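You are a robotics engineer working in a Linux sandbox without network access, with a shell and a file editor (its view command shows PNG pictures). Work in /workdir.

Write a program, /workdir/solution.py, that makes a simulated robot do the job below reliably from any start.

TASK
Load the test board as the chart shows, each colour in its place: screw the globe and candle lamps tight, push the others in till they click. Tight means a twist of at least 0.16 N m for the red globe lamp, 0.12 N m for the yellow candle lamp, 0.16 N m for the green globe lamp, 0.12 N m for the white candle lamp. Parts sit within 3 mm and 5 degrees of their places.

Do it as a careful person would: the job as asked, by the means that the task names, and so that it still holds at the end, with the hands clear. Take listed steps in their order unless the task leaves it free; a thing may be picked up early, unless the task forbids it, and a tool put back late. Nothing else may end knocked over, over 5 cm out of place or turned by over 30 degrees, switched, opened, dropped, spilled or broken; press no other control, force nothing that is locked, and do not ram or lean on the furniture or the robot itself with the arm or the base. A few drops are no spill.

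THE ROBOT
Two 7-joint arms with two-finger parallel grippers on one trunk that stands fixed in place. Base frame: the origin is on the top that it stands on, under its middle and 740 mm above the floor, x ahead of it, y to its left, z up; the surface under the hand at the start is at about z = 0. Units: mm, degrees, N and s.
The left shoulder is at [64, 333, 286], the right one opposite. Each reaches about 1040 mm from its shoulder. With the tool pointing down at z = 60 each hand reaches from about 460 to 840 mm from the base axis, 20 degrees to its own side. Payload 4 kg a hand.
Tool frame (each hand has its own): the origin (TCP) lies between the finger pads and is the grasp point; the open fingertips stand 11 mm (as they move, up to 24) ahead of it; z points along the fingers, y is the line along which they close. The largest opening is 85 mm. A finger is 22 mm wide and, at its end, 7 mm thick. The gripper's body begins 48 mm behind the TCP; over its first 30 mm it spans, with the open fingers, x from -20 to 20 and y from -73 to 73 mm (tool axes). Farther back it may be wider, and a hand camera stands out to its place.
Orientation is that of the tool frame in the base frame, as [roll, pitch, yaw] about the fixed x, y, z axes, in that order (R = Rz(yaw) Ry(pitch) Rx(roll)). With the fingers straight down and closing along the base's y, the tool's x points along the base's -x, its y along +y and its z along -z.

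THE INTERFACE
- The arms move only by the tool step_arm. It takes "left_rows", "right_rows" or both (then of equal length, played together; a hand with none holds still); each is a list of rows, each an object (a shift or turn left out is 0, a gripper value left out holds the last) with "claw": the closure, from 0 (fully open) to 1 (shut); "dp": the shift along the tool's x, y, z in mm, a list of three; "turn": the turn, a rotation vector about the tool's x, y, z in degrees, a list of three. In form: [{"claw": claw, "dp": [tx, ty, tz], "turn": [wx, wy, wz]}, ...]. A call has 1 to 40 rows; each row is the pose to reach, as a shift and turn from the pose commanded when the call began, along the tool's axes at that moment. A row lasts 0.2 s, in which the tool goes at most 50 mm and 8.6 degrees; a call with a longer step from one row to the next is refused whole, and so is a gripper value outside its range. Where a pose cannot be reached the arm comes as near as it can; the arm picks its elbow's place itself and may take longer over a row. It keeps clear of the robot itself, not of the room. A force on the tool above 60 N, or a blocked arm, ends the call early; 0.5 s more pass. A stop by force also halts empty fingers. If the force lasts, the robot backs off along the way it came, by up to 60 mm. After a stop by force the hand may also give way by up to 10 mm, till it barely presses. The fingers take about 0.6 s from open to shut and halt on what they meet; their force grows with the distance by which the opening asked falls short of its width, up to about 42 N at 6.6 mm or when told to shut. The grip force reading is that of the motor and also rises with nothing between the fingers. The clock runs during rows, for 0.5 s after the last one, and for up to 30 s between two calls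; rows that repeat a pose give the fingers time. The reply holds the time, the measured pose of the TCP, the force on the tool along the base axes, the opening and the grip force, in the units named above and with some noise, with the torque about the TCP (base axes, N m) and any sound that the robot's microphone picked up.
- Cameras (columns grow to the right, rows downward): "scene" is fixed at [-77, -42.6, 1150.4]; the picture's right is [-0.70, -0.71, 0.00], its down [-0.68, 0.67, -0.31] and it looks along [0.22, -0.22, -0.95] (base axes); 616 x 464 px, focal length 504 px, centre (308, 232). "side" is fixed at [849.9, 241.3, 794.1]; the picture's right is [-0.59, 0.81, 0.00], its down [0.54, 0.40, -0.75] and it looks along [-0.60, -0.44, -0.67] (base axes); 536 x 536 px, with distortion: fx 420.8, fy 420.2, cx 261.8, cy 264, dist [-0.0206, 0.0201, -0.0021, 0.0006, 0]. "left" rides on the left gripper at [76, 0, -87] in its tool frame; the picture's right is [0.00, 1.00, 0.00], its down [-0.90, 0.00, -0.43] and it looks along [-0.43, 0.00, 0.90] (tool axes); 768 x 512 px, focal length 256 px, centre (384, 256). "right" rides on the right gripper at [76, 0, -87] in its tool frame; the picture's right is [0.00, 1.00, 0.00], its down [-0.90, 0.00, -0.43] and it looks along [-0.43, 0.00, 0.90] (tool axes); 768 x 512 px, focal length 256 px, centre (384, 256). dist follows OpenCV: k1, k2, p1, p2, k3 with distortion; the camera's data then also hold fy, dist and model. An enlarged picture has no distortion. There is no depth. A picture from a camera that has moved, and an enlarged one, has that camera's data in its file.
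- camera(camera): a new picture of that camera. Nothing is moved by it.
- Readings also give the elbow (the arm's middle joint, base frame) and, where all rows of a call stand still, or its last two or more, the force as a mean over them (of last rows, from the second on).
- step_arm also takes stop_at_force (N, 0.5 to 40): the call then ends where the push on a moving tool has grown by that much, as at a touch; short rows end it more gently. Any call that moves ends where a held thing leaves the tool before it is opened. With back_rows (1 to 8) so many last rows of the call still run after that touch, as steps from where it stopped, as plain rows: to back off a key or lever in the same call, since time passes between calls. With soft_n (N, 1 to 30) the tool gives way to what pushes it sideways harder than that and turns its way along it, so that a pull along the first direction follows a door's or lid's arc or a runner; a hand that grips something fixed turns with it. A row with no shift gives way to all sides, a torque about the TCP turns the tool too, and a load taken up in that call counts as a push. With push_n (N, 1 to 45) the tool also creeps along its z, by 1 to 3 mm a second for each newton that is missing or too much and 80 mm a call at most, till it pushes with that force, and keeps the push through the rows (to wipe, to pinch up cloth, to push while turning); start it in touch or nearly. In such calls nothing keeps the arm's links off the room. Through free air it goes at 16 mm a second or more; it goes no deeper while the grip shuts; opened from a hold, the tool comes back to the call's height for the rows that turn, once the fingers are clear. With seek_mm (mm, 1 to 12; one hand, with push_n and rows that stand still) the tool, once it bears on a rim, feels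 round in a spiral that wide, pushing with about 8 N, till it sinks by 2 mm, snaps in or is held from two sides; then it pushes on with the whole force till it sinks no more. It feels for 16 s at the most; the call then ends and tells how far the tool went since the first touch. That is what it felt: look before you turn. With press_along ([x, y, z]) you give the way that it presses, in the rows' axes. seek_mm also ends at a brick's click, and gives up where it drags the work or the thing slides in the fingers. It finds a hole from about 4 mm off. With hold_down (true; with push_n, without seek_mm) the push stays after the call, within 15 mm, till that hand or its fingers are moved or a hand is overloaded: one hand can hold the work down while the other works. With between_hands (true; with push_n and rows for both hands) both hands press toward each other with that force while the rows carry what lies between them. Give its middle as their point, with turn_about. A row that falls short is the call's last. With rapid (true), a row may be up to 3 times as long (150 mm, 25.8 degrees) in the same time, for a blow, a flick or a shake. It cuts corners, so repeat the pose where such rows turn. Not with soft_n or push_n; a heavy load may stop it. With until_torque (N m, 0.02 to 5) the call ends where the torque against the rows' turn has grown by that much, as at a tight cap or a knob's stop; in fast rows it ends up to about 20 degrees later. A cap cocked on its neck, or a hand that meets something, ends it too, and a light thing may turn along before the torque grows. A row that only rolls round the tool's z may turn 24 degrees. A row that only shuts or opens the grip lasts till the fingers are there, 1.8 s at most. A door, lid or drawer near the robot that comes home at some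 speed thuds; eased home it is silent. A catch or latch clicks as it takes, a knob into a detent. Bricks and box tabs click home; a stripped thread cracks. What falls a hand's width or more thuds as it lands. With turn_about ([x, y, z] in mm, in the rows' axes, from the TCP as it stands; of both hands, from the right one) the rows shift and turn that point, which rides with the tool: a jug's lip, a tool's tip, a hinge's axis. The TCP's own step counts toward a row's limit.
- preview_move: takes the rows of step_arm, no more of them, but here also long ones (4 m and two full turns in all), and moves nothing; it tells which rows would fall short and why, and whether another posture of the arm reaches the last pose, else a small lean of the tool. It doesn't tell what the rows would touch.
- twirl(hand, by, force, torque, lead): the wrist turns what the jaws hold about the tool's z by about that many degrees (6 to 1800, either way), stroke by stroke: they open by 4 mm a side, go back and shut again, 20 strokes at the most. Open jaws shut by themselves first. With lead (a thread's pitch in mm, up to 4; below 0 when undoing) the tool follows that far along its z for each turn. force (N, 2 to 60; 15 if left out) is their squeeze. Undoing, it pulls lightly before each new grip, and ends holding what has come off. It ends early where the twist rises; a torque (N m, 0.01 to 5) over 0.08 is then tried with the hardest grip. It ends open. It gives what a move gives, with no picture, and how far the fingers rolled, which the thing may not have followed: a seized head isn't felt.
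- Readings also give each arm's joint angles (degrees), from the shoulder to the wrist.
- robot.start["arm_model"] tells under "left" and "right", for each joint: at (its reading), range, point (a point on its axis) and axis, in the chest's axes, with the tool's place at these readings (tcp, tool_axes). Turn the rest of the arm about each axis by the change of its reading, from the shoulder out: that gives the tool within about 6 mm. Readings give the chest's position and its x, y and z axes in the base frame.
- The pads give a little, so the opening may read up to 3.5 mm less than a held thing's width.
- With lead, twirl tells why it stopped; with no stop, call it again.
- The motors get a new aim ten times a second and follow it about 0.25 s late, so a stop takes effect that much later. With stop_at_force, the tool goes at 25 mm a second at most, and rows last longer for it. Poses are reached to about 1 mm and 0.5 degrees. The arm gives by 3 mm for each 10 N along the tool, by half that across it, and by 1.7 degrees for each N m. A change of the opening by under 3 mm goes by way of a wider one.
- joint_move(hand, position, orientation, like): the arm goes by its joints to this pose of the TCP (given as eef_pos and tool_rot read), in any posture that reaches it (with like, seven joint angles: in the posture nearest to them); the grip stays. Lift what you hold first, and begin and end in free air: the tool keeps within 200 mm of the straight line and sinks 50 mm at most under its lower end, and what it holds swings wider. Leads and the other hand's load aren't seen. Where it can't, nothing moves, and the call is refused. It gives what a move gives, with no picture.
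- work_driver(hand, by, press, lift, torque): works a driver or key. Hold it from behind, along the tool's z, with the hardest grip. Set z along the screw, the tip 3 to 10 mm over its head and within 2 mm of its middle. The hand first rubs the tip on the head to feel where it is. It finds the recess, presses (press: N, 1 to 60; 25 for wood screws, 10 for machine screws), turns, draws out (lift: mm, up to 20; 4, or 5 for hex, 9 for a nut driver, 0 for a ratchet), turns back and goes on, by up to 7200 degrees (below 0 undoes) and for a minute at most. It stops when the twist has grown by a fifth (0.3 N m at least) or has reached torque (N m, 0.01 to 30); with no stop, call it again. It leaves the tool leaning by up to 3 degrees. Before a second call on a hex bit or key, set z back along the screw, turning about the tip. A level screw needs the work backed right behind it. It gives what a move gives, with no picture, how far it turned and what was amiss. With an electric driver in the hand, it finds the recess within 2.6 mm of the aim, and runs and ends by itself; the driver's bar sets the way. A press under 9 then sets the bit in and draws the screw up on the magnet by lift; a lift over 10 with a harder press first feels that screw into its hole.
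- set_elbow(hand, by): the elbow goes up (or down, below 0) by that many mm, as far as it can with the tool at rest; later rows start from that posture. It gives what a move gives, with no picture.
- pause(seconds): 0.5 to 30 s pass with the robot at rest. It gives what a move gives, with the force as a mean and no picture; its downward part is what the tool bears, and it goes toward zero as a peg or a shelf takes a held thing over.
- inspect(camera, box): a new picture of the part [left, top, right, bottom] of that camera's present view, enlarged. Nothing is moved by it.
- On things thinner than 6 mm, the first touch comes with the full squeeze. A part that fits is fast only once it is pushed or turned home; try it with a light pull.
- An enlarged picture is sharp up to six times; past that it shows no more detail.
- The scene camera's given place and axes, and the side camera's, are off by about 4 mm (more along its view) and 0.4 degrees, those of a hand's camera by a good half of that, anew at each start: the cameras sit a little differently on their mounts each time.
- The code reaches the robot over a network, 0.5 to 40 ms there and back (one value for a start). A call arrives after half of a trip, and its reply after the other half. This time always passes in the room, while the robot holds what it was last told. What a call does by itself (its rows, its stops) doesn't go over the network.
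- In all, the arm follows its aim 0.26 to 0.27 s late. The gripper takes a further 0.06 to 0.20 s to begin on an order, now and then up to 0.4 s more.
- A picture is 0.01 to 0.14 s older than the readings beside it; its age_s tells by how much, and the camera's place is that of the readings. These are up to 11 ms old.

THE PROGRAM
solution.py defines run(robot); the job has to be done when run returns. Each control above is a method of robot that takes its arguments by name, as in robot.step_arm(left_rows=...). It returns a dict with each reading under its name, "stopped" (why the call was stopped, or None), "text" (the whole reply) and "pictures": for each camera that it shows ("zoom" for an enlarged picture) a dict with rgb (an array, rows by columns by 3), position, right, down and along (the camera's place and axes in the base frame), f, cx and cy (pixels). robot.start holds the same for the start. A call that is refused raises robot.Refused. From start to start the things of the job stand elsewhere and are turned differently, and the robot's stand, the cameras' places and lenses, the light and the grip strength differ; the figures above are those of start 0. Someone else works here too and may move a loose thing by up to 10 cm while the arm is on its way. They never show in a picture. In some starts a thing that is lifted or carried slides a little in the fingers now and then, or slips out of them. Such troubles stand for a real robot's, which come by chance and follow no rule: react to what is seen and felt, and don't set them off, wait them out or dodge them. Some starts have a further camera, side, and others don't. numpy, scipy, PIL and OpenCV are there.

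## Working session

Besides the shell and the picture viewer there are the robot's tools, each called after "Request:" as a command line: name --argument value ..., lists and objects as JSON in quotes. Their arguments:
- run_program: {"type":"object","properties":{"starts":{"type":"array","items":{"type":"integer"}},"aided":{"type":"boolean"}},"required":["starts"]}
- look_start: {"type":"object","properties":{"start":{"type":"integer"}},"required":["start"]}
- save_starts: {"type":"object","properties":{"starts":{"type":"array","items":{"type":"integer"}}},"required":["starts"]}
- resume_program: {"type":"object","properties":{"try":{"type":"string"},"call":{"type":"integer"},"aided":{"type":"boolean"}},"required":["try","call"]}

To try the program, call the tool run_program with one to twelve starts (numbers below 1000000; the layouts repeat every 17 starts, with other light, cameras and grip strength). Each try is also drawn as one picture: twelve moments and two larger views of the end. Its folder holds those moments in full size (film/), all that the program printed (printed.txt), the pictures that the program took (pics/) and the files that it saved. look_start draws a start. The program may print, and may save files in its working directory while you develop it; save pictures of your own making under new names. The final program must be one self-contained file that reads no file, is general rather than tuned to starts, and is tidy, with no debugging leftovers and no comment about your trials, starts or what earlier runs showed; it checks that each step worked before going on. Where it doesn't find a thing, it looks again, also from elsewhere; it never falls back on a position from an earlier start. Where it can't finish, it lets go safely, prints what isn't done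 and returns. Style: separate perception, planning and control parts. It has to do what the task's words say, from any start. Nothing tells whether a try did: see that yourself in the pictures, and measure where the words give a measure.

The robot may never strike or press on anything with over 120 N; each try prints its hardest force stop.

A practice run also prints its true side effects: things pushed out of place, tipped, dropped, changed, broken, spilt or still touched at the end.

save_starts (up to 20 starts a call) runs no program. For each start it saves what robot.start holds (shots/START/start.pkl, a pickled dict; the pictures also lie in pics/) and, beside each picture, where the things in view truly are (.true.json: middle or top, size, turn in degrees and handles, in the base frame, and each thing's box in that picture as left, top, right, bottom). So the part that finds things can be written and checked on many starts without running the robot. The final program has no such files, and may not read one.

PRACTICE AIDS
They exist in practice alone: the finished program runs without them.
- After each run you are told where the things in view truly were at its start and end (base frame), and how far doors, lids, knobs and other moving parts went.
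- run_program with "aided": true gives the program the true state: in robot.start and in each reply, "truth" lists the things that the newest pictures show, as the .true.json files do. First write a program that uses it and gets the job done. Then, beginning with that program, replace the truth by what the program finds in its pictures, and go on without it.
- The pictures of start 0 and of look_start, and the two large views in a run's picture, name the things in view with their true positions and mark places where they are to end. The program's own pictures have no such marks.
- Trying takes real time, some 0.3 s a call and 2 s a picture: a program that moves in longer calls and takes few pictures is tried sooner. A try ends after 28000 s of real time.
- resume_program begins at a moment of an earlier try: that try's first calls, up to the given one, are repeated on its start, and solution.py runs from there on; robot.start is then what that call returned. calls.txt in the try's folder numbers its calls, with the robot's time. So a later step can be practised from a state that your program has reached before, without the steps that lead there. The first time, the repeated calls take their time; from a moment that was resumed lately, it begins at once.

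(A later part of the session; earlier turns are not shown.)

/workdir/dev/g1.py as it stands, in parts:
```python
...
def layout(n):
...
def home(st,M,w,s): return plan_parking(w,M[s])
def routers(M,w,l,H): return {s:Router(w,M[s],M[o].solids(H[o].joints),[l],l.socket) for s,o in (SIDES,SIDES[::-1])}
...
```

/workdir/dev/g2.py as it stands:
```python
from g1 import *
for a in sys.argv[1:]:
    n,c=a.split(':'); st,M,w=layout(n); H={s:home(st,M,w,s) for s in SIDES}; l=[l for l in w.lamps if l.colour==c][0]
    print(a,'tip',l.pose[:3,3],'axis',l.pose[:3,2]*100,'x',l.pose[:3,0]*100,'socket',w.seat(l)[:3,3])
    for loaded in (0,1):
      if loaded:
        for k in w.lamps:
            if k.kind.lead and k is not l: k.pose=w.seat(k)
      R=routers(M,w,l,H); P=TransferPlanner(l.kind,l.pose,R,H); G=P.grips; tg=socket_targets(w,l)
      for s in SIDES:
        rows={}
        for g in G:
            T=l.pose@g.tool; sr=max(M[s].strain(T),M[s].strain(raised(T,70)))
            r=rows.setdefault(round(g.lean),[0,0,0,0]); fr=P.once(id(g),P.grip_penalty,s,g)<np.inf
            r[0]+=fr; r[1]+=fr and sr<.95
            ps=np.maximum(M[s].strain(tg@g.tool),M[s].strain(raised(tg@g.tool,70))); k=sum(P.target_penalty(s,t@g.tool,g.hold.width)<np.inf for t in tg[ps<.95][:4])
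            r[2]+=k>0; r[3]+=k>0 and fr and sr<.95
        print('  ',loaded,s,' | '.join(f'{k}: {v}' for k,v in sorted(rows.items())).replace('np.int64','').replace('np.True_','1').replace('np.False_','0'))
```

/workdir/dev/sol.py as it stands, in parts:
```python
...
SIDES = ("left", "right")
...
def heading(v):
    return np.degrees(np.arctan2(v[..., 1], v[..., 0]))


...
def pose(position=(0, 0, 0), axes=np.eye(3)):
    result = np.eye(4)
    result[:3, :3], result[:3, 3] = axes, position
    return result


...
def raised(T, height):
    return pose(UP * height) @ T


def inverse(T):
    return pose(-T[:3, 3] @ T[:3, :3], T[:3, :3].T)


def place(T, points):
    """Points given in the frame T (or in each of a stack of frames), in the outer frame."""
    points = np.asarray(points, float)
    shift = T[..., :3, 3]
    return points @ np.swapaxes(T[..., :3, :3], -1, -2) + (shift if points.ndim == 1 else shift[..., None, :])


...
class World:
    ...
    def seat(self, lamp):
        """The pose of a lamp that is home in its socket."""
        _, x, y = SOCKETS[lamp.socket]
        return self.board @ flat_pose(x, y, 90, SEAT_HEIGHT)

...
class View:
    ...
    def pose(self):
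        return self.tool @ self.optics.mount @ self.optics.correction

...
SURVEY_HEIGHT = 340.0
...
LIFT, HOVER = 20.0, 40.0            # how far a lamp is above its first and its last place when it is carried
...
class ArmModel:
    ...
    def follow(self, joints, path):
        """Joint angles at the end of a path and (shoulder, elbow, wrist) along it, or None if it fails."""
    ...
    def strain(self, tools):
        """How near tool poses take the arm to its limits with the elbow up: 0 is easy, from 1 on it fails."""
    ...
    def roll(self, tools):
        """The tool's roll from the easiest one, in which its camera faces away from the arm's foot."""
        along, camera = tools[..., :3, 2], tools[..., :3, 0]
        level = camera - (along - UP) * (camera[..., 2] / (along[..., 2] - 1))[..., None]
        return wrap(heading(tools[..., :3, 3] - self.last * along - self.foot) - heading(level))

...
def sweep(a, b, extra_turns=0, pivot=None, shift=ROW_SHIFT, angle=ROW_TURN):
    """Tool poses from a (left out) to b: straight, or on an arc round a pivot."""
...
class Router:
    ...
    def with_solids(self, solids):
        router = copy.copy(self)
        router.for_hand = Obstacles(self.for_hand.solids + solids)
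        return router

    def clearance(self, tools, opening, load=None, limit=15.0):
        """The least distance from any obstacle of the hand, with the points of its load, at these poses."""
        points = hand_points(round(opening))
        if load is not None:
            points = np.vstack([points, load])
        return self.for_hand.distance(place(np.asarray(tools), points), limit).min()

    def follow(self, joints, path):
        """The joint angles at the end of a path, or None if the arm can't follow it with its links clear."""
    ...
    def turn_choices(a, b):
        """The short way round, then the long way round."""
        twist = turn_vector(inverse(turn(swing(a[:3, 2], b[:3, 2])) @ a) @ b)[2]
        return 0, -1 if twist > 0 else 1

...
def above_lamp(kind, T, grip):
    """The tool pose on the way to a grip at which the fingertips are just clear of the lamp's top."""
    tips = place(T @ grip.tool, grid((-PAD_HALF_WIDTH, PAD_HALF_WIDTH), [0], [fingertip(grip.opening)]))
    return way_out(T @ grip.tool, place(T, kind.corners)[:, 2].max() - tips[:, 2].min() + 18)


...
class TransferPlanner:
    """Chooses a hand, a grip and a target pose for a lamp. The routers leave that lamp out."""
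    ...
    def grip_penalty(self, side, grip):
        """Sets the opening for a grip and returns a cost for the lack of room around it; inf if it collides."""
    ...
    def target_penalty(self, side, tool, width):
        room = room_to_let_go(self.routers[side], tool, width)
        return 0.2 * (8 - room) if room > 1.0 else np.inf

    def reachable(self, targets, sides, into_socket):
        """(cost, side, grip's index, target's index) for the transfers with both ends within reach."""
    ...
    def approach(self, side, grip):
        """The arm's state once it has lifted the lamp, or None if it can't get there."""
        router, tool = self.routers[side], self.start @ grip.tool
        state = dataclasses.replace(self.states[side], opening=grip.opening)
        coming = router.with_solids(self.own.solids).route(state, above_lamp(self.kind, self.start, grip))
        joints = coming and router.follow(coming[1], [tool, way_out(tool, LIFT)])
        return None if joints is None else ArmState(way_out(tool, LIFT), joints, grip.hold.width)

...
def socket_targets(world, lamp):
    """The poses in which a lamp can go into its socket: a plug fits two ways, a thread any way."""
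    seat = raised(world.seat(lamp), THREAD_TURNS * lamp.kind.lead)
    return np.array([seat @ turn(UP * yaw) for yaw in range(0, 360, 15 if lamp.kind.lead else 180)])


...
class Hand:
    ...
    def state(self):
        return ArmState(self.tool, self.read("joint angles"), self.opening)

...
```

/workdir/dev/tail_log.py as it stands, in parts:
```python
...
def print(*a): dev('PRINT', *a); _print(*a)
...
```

```bash
cd /workdir/dev && python g2.py 2:white 4:white 5:black 11:teal 14:black 16:blue 2>&1 | cut -c1-330
```

```text
2:white tip [  98. -417.    0.] axis [  0.   0. 100.] x [97. 26.  0.] socket [ 325. -176.   28.]
   0 left 0: [0, 0, (24), 0] | 12: [0, 0, (48), 0] | 24: [(6), (0), (48), (0)] | 36: [(14), (0), (48), (0)] | 45: [(20), (0), (48), (0)] | 54: [(22), (0), (48), (0)] | 63: [(22), (0), (47), (0)]
   0 right 0: [0, 0, (24), 0] | 12: [0, 0, (48), 0] | 24: [(6), (0), (48), (0)] | 36: [(14), (9), (48), (9)] | 45: [(20), (15), (48), (15)] | 54: [(22), (16), (48), (16)] | 63: [(22), (16), (45), (13)]
   1 left 0: [0, 0, (24), 0] | 12: [0, 0, (48), 0] | 24: [(6), (0), (48), (0)] | 36: [(14), (0), (48), (0)] | 45: [(20), (0), (37), (0)] | 54: [(22), (0), (37), (0)] | 63: [(24), (0), (13), 0]
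   1 right 0: [0, 0, (24), 0] | 12: [0, 0, (48), 0] | 24: [(6), (0), (48), (0)] | 36: [(14), (9), (48), (9)] | 45: [(20), (15), (35), (9)] | 54: [(22), (16), (35), (8)] | 63: [(24), (18), (29), (6)]
4:white tip [ 236. -468.   22.] axis [-98.  18.  -8.] x [   9.    2. -100.] socket [ 325. -276.   28.]
   0 left 36: [(3), (0), (30), (0)] | 45: [(6), (0), (30), (0)] | 54: [(6), (0), (30), (0)] | 63: [(6), (0), (30), (0)] | 76: [(10), (0), (15), (0)] | 90: [(22), (4), 0, 0] | 110: [(22), (0), 0, 0]
   0 right 36: [(3), (0), (30), (0)] | 45: [(6), (0), (30), (0)] | 54: [(6), (0), (30), (0)] | 63: [(6), (0), (30), (0)] | 76: [(10), (0), (10), (0)] | 90: [(22), (0), (4), (0)] | 110: [(22), (16), 0, 0]
   1 left 36: [(3), (0), (30), (0)] | 45: [(6), (0), (24), (0)] | 54: [(6), (0), 0, 0] | 63: [(6), (0), 0, 0] | 76: [(10), (0), 0, 0] | 90: [(22), (4), 0, 0] | 110: [(22), (0), 0, 0]
   1 right 36: [(3), (0), (30), (0)] | 45: [(6), (0), (30), (0)] | 54: [(6), (0), (30), (0)] | 63: [(6), (0), (30), (0)] | 76: [(10), (0), (10), (0)] | 90: [(22), (0), (4), (0)] | 110: [(22), (16), 0, 0]
5:black tip [411. 331.   8.] axis [ 33. -94.  -2.] x [93. 32. 16.] socket [249. 350.  28.]
   0 left 36: [0, 0, (16), 0] | 45: [0, 0, (16), 0] | 54: [0, 0, (16), 0] | 63: [0, 0, (9), 0] | 76: [0, 0, 0, 0] | 90: [0, 0, 0, 0] | 110: [0, 0, 0, 0]
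   0 right 36: [0, 0, 0, 0] | 45: [0, 0, 0, 0] | 54: [0, 0, 0, 0] | 63: [0, 0, 0, 0] | 76: [0, 0, 0, 0] | 90: [0, 0, 0, 0] | 110: [0, 0, 0, 0]
   1 left 36: [0, 0, (10), 0] | 45: [0, 0, (7), 0] | 54: [0, 0, (5), 0] | 63: [0, 0, 0, 0] | 76: [0, 0, 0, 0] | 90: [0, 0, 0, 0] | 110: [0, 0, 0, 0]
   1 right 36: [0, 0, 0, 0] | 45: [0, 0, 0, 0] | 54: [0, 0, 0, 0] | 63: [0, 0, 0, 0] | 76: [0, 0, 0, 0] | 90: [0, 0, 0, 0] | 110: [0, 0, 0, 0]
11:teal tip [ 218. -106.   22.] axis [  1. -99. -12.] x [ 77.   9. -63.] socket [249. -50.  28.]
   0 left 45: [0, 0, (32), 0] | 54: [0, 0, (32), 0] | 63: [0, 0, (32), 0] | 76: [0, 0, 0, 0] | 90: [0, 0, 0, 0] | 110: [0, 0, 0, 0]
   0 right 45: [0, 0, (32), 0] | 54: [0, 0, (32), 0] | 63: [0, 0, (32), 0] | 76: [0, 0, (5), 0] | 90: [0, 0, 0, 0] | 110: [0, 0, 0, 0]
   1 left 45: [0, 0, (32), 0] | 54: [0, 0, (26), 0] | 63: [0, 0, (14), 0] | 76: [0, 0, 0, 0] | 90: [0, 0, 0, 0] | 110: [0, 0, 0, 0]
   1 right 45: [0, 0, (32), 0] | 54: [0, 0, (26), 0] | 63: [0, 0, (14), 0] | 76: [0, 0, 0, 0] | 90: [0, 0, 0, 0] | 110: [0, 0, 0, 0]
14:black tip [345. 573.   6.] axis [ -9. 100.   4.] x [-99.  -9.   7.] socket [249. 300.  28.]
   0 left 24: [0, 0, (16), 0] | 36: [0, 0, (16), 0] | 45: [(2), (2), (16), (1)] | 54: [(8), (8), (16), (4)] | 63: [(10), (10), (11), (3)] | 76: [(12), (12), (4), (1)] | 90: [(12), (12), 0, 0] | 110: [(10), (10), 0, 0]
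   0 right 24: [0, 0, (4), 0] | 36: [0, 0, 0, 0] | 45: [(2), (0), 0, 0] | 54: [(8), (0), 0, 0] | 63: [(10), (0), 0, 0] | 76: [(12), (0), 0, 0] | 90: [(12), (0), 0, 0] | 110: [(10), (0), 0, 0]
   1 left 24: [0, 0, (14), 0] | 36: [0, 0, (10), 0] | 45: [(2), (2), (7), 0] | 54: [(8), (8), (5), (2)] | 63: [(10), (10), 0, 0] | 76: [(12), (12), 0, 0] | 90: [(12), (12), 0, 0] | 110: [(10), (10), 0, 0]
   1 right 24: [0, 0, (3), 0] | 36: [0, 0, 0, 0] | 45: [(2), (0), 0, 0] | 54: [(8), (0), 0, 0] | 63: [(10), (0), 0, 0] | 76: [(12), (0), 0, 0] | 90: [(12), (0), 0, 0] | 110: [(10), (0), 0, 0]
16:blue tip [ 302. -338.   10.] axis [-66. -67.  35.] x [-53.   7. -84.] socket [249.  30.  28.]
   0 left 12: [0, 0, (48), 0] | 24: [0, 0, (42), 0] | 36: [(2), (0), (39), (0)] | 45: [(6), (0), (36), (0)] | 54: [(10), (0), (35), (0)] | 63: [(15), (5), (23), 0] | 76: [(22), (10), (5), (0)] | 90: [(12), (0), (1), 0] | 110: [(10), (10), 0, 0]
   0 right 12: [0, 0, (48), 0] | 24: [0, 0, (48), 0] | 36: [(2), (2), (42), (1)] | 45: [(6), (0), (42), (0)] | 54: [(10), (0), (35), (0)] | 63: [(15), (8), (25), (4)] | 76: [(22), (12), (7), (1)] | 90: [(12), (12), (1), 0] | 110: [(10), (10), 0, 0]
   1 left 12: [(9), (0), (48), (0)] | 24: [(17), (0), (36), (0)] | 36: [(12), (0), (25), (0)] | 45: [(10), (0), (12), 0] | 54: [(10), (0), (12), 0] | 63: [(15), (5), (11), 0] | 76: [(22), (10), (4), 0] | 90: [(12), (0), (6), 0] | 110: [(10), (10), 0, 0]
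   1 right 12: [(9), (2), (48), (2)] | 24: [(17), (2), (48), (2)] | 36: [(12), (2), (37), (1)] | 45: [(10), (0), (36), (0)] | 54: [(10), (0), (31), (0)] | 63: [(15), (8), (18), (0)] | 76: [(22), (12), (17), (0)] | 90: [(12), (12), (6), 0] | 110: [(10), (10), 0, 0]
```

```bash
cd /workdir/dev && cat > g4.py <<'E'
from g1 import *
n,c=sys.argv[1].split(':'); st,M,w=layout(n); H={s:home(st,M,w,s) for s in SIDES}; l=[l for l in w.lamps if l.colour==c][0]
for k in w.lamps:
    if len(sys.argv)>2 and k.kind.lead and k is not l: k.pose=w.seat(k)
R=routers(M,w,l,H); P=TransferPlanner(l.kind,l.pose,R,H); tg=socket_targets(w,l)
def why(r,state,goal,load=None):
    start=state.tool; low,high=sorted((start[2,3],goal[2,3])); out=[]
    for z in [z for rise in (0,50,120,230) if (z:=min(high,SURVEY_HEIGHT)+rise)<450]:
        a,b=raised(start,z-start[2,3]),raised(goal,z-goal[2,3]); o=f'z{z:.0f}:'
        if r.clearance([a,b],state.opening,load)<5: out.append(o+'ends'); continue
        for turns,pivot in itertools.product(r.turn_choices(a,b),(None,r.model.foot)):
            cr=sweep(a,b,turns,pivot); path=sweep(start,a)+cr+sweep(b,goal)
            o+='S' if r.model.strain(np.array(cr)).max()>1.3 else 'C' if r.clearance(sweep(a,b,turns,pivot,20,12),state.opening,load)<5 else 'J' if r.model.follow(state.joints,path) is None else 'L' if r.follow(state.joints,path) is None else '+'
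        out.append(o)
    return ' '.join(out)
seen=set();k=0
for cost,s,g,t in sorted(P.reachable(tg,SIDES,True)):
    G=P.grips[g]
    if (s,g) in seen or P.grip_penalty(s,G)==np.inf or P.target_penalty(s,tg[t]@G.tool,G.hold.width)==np.inf: continue
    seen.add((s,g)); T=l.pose@G.tool; li=P.approach(s,G); k+=1
    print(s,f'{cost:.1f} lean {G.lean:.0f} dir {heading(-T[:3,2]):.0f} roll {M[s].roll(T):.0f} st {M[s].strain(T):.2f}','come',why(R[s].with_solids(P.own.solids),dataclasses.replace(H[s],opening=G.opening),above_lamp(l.kind,l.pose,G)),'| carry',li and why(R[s],li,raised(tg[t]@G.tool,HOVER),place(inverse(G.tool),l.kind.skin)))
    if k>14: break
E
python g4.py 2:white; python g4.py 14:black x; python g4.py 6:black x; python g4.py 1:white
```

```text
right 3.6 lean 45 dir -45 roll -6 st 0.00 come z340:ends z390:ends | carry None
right 3.6 lean 45 dir -60 roll -2 st 0.00 come z340:ends z390:ends | carry None
right 3.6 lean 45 dir -75 roll 3 st 0.00 come z340:ends z390:ends | carry None
right 3.6 lean 45 dir -90 roll 7 st 0.00 come z340:ends z390:ends | carry None
right 4.4 lean 54 dir -30 roll -10 st 0.00 come z340:ends z390:ends | carry None
right 4.4 lean 54 dir -45 roll -6 st 0.00 come z340:ends z390:ends | carry None
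right 4.4 lean 54 dir -60 roll -2 st 0.00 come z340:ends z390:ends | carry None
right 4.4 lean 54 dir -75 roll 2 st 0.00 come z340:ends z390:ends | carry None
right 4.4 lean 54 dir -90 roll 6 st 0.00 come z340:ends z390:ends | carry None
right 4.4 lean 54 dir -105 roll 10 st 0.00 come z340:ends z390:ends | carry None
right 5.3 lean 63 dir -30 roll -9 st 0.00 come z340:ends z390:ends | carry None
right 5.3 lean 63 dir -45 roll -5 st 0.00 come z340:ends z390:ends | carry None
right 5.3 lean 63 dir -60 roll -2 st 0.00 come z340:ends z390:ends | carry None
right 5.3 lean 63 dir -75 roll 2 st 0.00 come z340:ends z390:ends | carry None
right 5.3 lean 63 dir -90 roll 6 st 0.00 come z340:ends z390:ends | carry None
left 5.6 lean 54 dir 89 roll 144 st 0.55 come z340:JJJJ z390:SSSS | carry None
left 6.7 lean 54 dir 89 roll 144 st 0.55 come z340:JJJJ z390:SSSS | carry None
left 5.1 lean 54 dir 40 roll -72 st 0.65 come z340:++JJ z390:++JJ | carry z134:ends z184:JJ++ z254:JJ++ z364:JJ++
left 5.2 lean 54 dir 40 roll 108 st 0.65 come z340:++JJ z390:++JJ | carry None
left 5.4 lean 63 dir 40 roll -67 st 0.18 come z340:++JJ z390:++JJ | carry z133:ends z183:JSJS z253:JJLL z363:JJLL
left 5.6 lean 63 dir 40 roll 113 st 0.18 come z340:JJJJ z390:JJJJ | carry None
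right 2.9 lean 36 dir -10 roll -15 st 0.00 come z340:ends z390:ends | carry None
right 2.9 lean 36 dir -25 roll -9 st 0.00 come z340:ends z390:ends | carry None
right 2.9 lean 36 dir -40 roll -3 st 0.00 come z340:ends z390:ends | carry None
left 2.9 lean 36 dir 35 roll -105 st 0.24 come z340:SSSS z390:SSSS | carry None
right 3.0 lean 36 dir -55 roll 3 st 0.00 come z340:ends z390:ends | carry None
right 3.0 lean 36 dir -70 roll 9 st 0.00 come z340:ends z390:ends | carry None
right 3.0 lean 36 dir -85 roll 14 st 0.00 come z340:ends z390:ends | carry None
left 3.3 lean 45 dir 35 roll -102 st 0.07 come z340:++JJ z390:SSSS | carry z134:++JJ z184:++JJ z254:++JJ z364:JJJJ
left 3.4 lean 45 dir 50 roll -119 st 0.14 come z340:++JJ z390:++JJ | carry z134:++JJ z184:++JJ z254:ends z364:++JJ
left 3.4 lean 24 dir 35 roll -110 st 0.59 come z340:SSSS z390:SSSS | carry None
left 3.4 lean 36 dir 35 roll 75 st 0.24 come z340:SSSS z390:SSSS | carry None
right 3.6 lean 45 dir 5 roll -18 st 0.00 come z340:ends z390:ends | carry None
right 3.6 lean 45 dir -10 roll -13 st 0.00 come z340:ends z390:ends | carry None
right 3.6 lean 45 dir -25 roll -8 st 0.00 come z340:ends z390:ends | carry None
right 3.6 lean 45 dir -40 roll -3 st 0.00 come z340:ends z390:ends | carry None
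```

```bash
cd /workdir; ls -la . src dev bak runs; wc -l src/*.py
```

```text
.:
total 160
drwxr-xr-x 10 agent agent   4096 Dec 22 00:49 .
drwxr-xr-x 22 root  root    4096 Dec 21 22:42 ..
drwxr-xr-x  4 agent agent   4096 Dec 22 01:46 bak
drwxr-xr-x  2 agent agent   4096 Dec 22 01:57 dev
-rw-r--r--  1 agent agent    546 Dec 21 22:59 mont.py
-rw-r--r--  1 agent agent    466 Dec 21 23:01 mont2.py
drwxr-xr-x  2 agent agent   4096 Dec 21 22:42 pics
drwxr-xr-x 24 agent agent   4096 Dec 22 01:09 runs
drwxr-xr-x 28 agent agent   4096 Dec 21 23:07 shots
-rw-r--r--  1 agent agent 105704 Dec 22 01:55 solution.py
drwxr-xr-x  2 agent agent   4096 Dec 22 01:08 src
drwxr-xr-x  3 agent agent   4096 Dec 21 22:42 start0
-rw-r--r--  1 agent agent    632 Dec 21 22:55 tools_ls.py
drwxr-xr-x  2 agent agent   4096 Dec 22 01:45 v

bak:
total 16
drwxr-xr-x  4 agent agent 4096 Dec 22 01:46 .
drwxr-xr-x 10 agent agent 4096 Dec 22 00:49 ..
drwxr-xr-x  2 agent agent 4096 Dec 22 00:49 src_0105
drwxr-xr-x  2 agent agent 4096 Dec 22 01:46 src_0150

dev:
total 264
drwxr-xr-x  2 agent agent   4096 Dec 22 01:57 .
drwxr-xr-x 10 agent agent   4096 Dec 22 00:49 ..
-rw-r--r--  1 agent agent    576 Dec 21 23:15 board0.npy
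-rwxr-xr-x  1 agent agent    213 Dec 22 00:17 build.sh
-rw-r--r--  1 agent agent   1148 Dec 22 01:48 c1.py
-rw-r--r--  1 agent agent   1124 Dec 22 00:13 c2.py
-rwxr-xr-x  1 agent agent    448 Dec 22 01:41 cl.sh
-rw-r--r--  1 agent agent   2302 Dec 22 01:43 data.py
-rw-r--r--  1 agent agent    430 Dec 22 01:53 ed.py
-rw-r--r--  1 agent agent   1018 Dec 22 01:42 f1.py
-rw-r--r--  1 agent agent    489 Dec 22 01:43 f2.py
-rw-r--r--  1 agent agent   2670 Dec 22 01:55 g1.py
-rw-r--r--  1 agent agent   1136 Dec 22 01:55 g2.py
-rw-r--r--  1 agent agent   1485 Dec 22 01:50 g3.py
-rw-r--r--  1 agent agent   1736 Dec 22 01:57 g4.py
-rw-r--r--  1 agent agent   1081 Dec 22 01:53 h1.py
-rw-r--r--  1 agent agent   1288 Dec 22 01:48 h2.py
-rw-r--r--  1 agent agent   2413 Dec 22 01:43 job.py
-rw-r--r--  1 agent agent   1373 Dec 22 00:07 k1.py
-rw-r--r--  1 agent agent   4173 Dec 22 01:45 m1.py
-rw-r--r--  1 agent agent   1436 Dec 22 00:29 p1.py
-rw-r--r--  1 agent agent    369 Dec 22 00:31 p2.py
-rw-r--r--  1 agent agent   1079 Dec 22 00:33 p3.py
-rw-r--r--  1 agent agent    857 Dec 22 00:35 p4.py
-rw-r--r--  1 agent agent    822 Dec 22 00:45 p5.py
-rw-r--r--  1 agent agent   1777 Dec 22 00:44 p6.py
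-rwxr-xr-x  1 agent agent    225 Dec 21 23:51 pp.sh
-rw-r--r--  1 agent agent   1286 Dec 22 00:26 s1.py
-rw-r--r--  1 agent agent 105704 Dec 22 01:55 sol.py
-rw-r--r--  1 agent agent   1273 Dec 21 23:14 t1.py
-rw-r--r--  1 agent agent   2851 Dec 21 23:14 t2.py
-rw-r--r--  1 agent agent   1611 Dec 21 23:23 t3.py
-rw-r--r--  1 agent agent   1051 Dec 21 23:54 t4.py
-rw-r--r--  1 agent agent   5379 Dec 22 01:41 tail_log.py
-rw-r--r--  1 agent agent    105 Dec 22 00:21 tail_quiet.py
-rw-r--r--  1 agent agent   2570 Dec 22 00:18 tail_survey.py
-rwxr-xr-x  1 agent agent    330 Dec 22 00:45 two.sh
-rw-r--r--  1 agent agent    730 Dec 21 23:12 vw.py
-rw-r--r--  1 agent agent   3326 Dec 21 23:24 xlib.py

runs:
total 96
drwxr-xr-x 24 agent agent 4096 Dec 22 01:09 .
drwxr-xr-x 10 agent agent 4096 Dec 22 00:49 ..
drwxr-xr-x  4 agent agent 4096 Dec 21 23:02 002_start0
drwxr-xr-x  4 agent agent 4096 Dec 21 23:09 004_start0
drwxr-xr-x  4 agent agent 4096 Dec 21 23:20 005_start0
drwxr-xr-x  4 agent agent 4096 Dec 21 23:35 006_start0
drwxr-xr-x  4 agent agent 4096 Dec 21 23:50 007_start0
drwxr-xr-x  4 agent agent 4096 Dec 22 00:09 008_start1
drwxr-xr-x  4 agent agent 4096 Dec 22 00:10 008_start3
drwxr-xr-x  4 agent agent 4096 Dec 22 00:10 008_start5
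drwxr-xr-x  4 agent agent 4096 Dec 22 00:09 008_start6
drwxr-xr-x  4 agent agent 4096 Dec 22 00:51 009_start1
drwxr-xr-x  4 agent agent 4096 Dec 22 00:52 009_start11
drwxr-xr-x  4 agent agent 4096 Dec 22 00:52 009_start12
drwxr-xr-x  4 agent agent 4096 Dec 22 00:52 009_start14
drwxr-xr-x  4 agent agent 4096 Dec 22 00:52 009_start15
drwxr-xr-x  4 agent agent 4096 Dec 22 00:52 009_start16
drwxr-xr-x  4 agent agent 4096 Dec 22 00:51 009_start3
drwxr-xr-x  4 agent agent 4096 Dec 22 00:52 009_start4
drwxr-xr-x  4 agent agent 4096 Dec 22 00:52 009_start5
drwxr-xr-x  4 agent agent 4096 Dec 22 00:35 009_start6
drwxr-xr-x  4 agent agent 4096 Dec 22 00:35 009_start8
drwxr-xr-x  4 agent agent 4096 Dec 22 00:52 009_start9
drwxr-xr-x  4 agent agent 4096 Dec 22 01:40 010_start0

src:
total 144
drwxr-xr-x  2 agent agent  4096 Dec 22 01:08 .
drwxr-xr-x 10 agent agent  4096 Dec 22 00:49 ..
-rw-r--r--  1 agent agent  5679 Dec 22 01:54 00_base.py
-rw-r--r--  1 agent agent 11434 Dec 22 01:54 10_shapes.py
-rw-r--r--  1 agent agent  3212 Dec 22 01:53 15_world.py
-rw-r--r--  1 agent agent  6104 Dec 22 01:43 20_view.py
-rw-r--r--  1 agent agent 10377 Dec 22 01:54 22_search.py
-rw-r--r--  1 agent agent  9696 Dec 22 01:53 24_fit.py
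-rw-r--r--  1 agent agent  5270 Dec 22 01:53 26_lamps.py
-rw-r--r--  1 agent agent  3399 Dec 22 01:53 28_measure.py
-rw-r--r--  1 agent agent   727 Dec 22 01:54 40_head.py
-rw-r--r--  1 agent agent  5764 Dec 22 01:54 41_arm.py
-rw-r--r--  1 agent agent  5030 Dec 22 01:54 42_route.py
-rw-r--r--  1 agent agent  3924 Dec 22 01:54 44_looks.py
-rw-r--r--  1 agent agent  7727 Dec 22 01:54 46_grasps.py
-rw-r--r--  1 agent agent  2537 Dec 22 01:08 48_sockets.py
-rw-r--r--  1 agent agent  5765 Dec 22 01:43 60_control.py
-rw-r--r--  1 agent agent  7642 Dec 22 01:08 70_scout.py
-rw-r--r--  1 agent agent 10128 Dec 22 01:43 74_loader.py
-rw-r--r--  1 agent agent  1289 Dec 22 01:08 78_run.py
   172 src/00_base.py
   214 src/10_shapes.py
    74 src/15_world.py
   124 src/20_view.py
   183 src/22_search.py
   186 src/24_fit.py
    88 src/26_lamps.py
    55 src/28_measure.py
    13 src/40_head.py
   102 src/41_arm.py
   100 src/42_route.py
    70 src/44_looks.py
   143 src/46_grasps.py
    57 src/48_sockets.py
   140 src/60_control.py
   158 src/70_scout.py
   227 src/74_loader.py
    38 src/78_run.py
  2144 total
```

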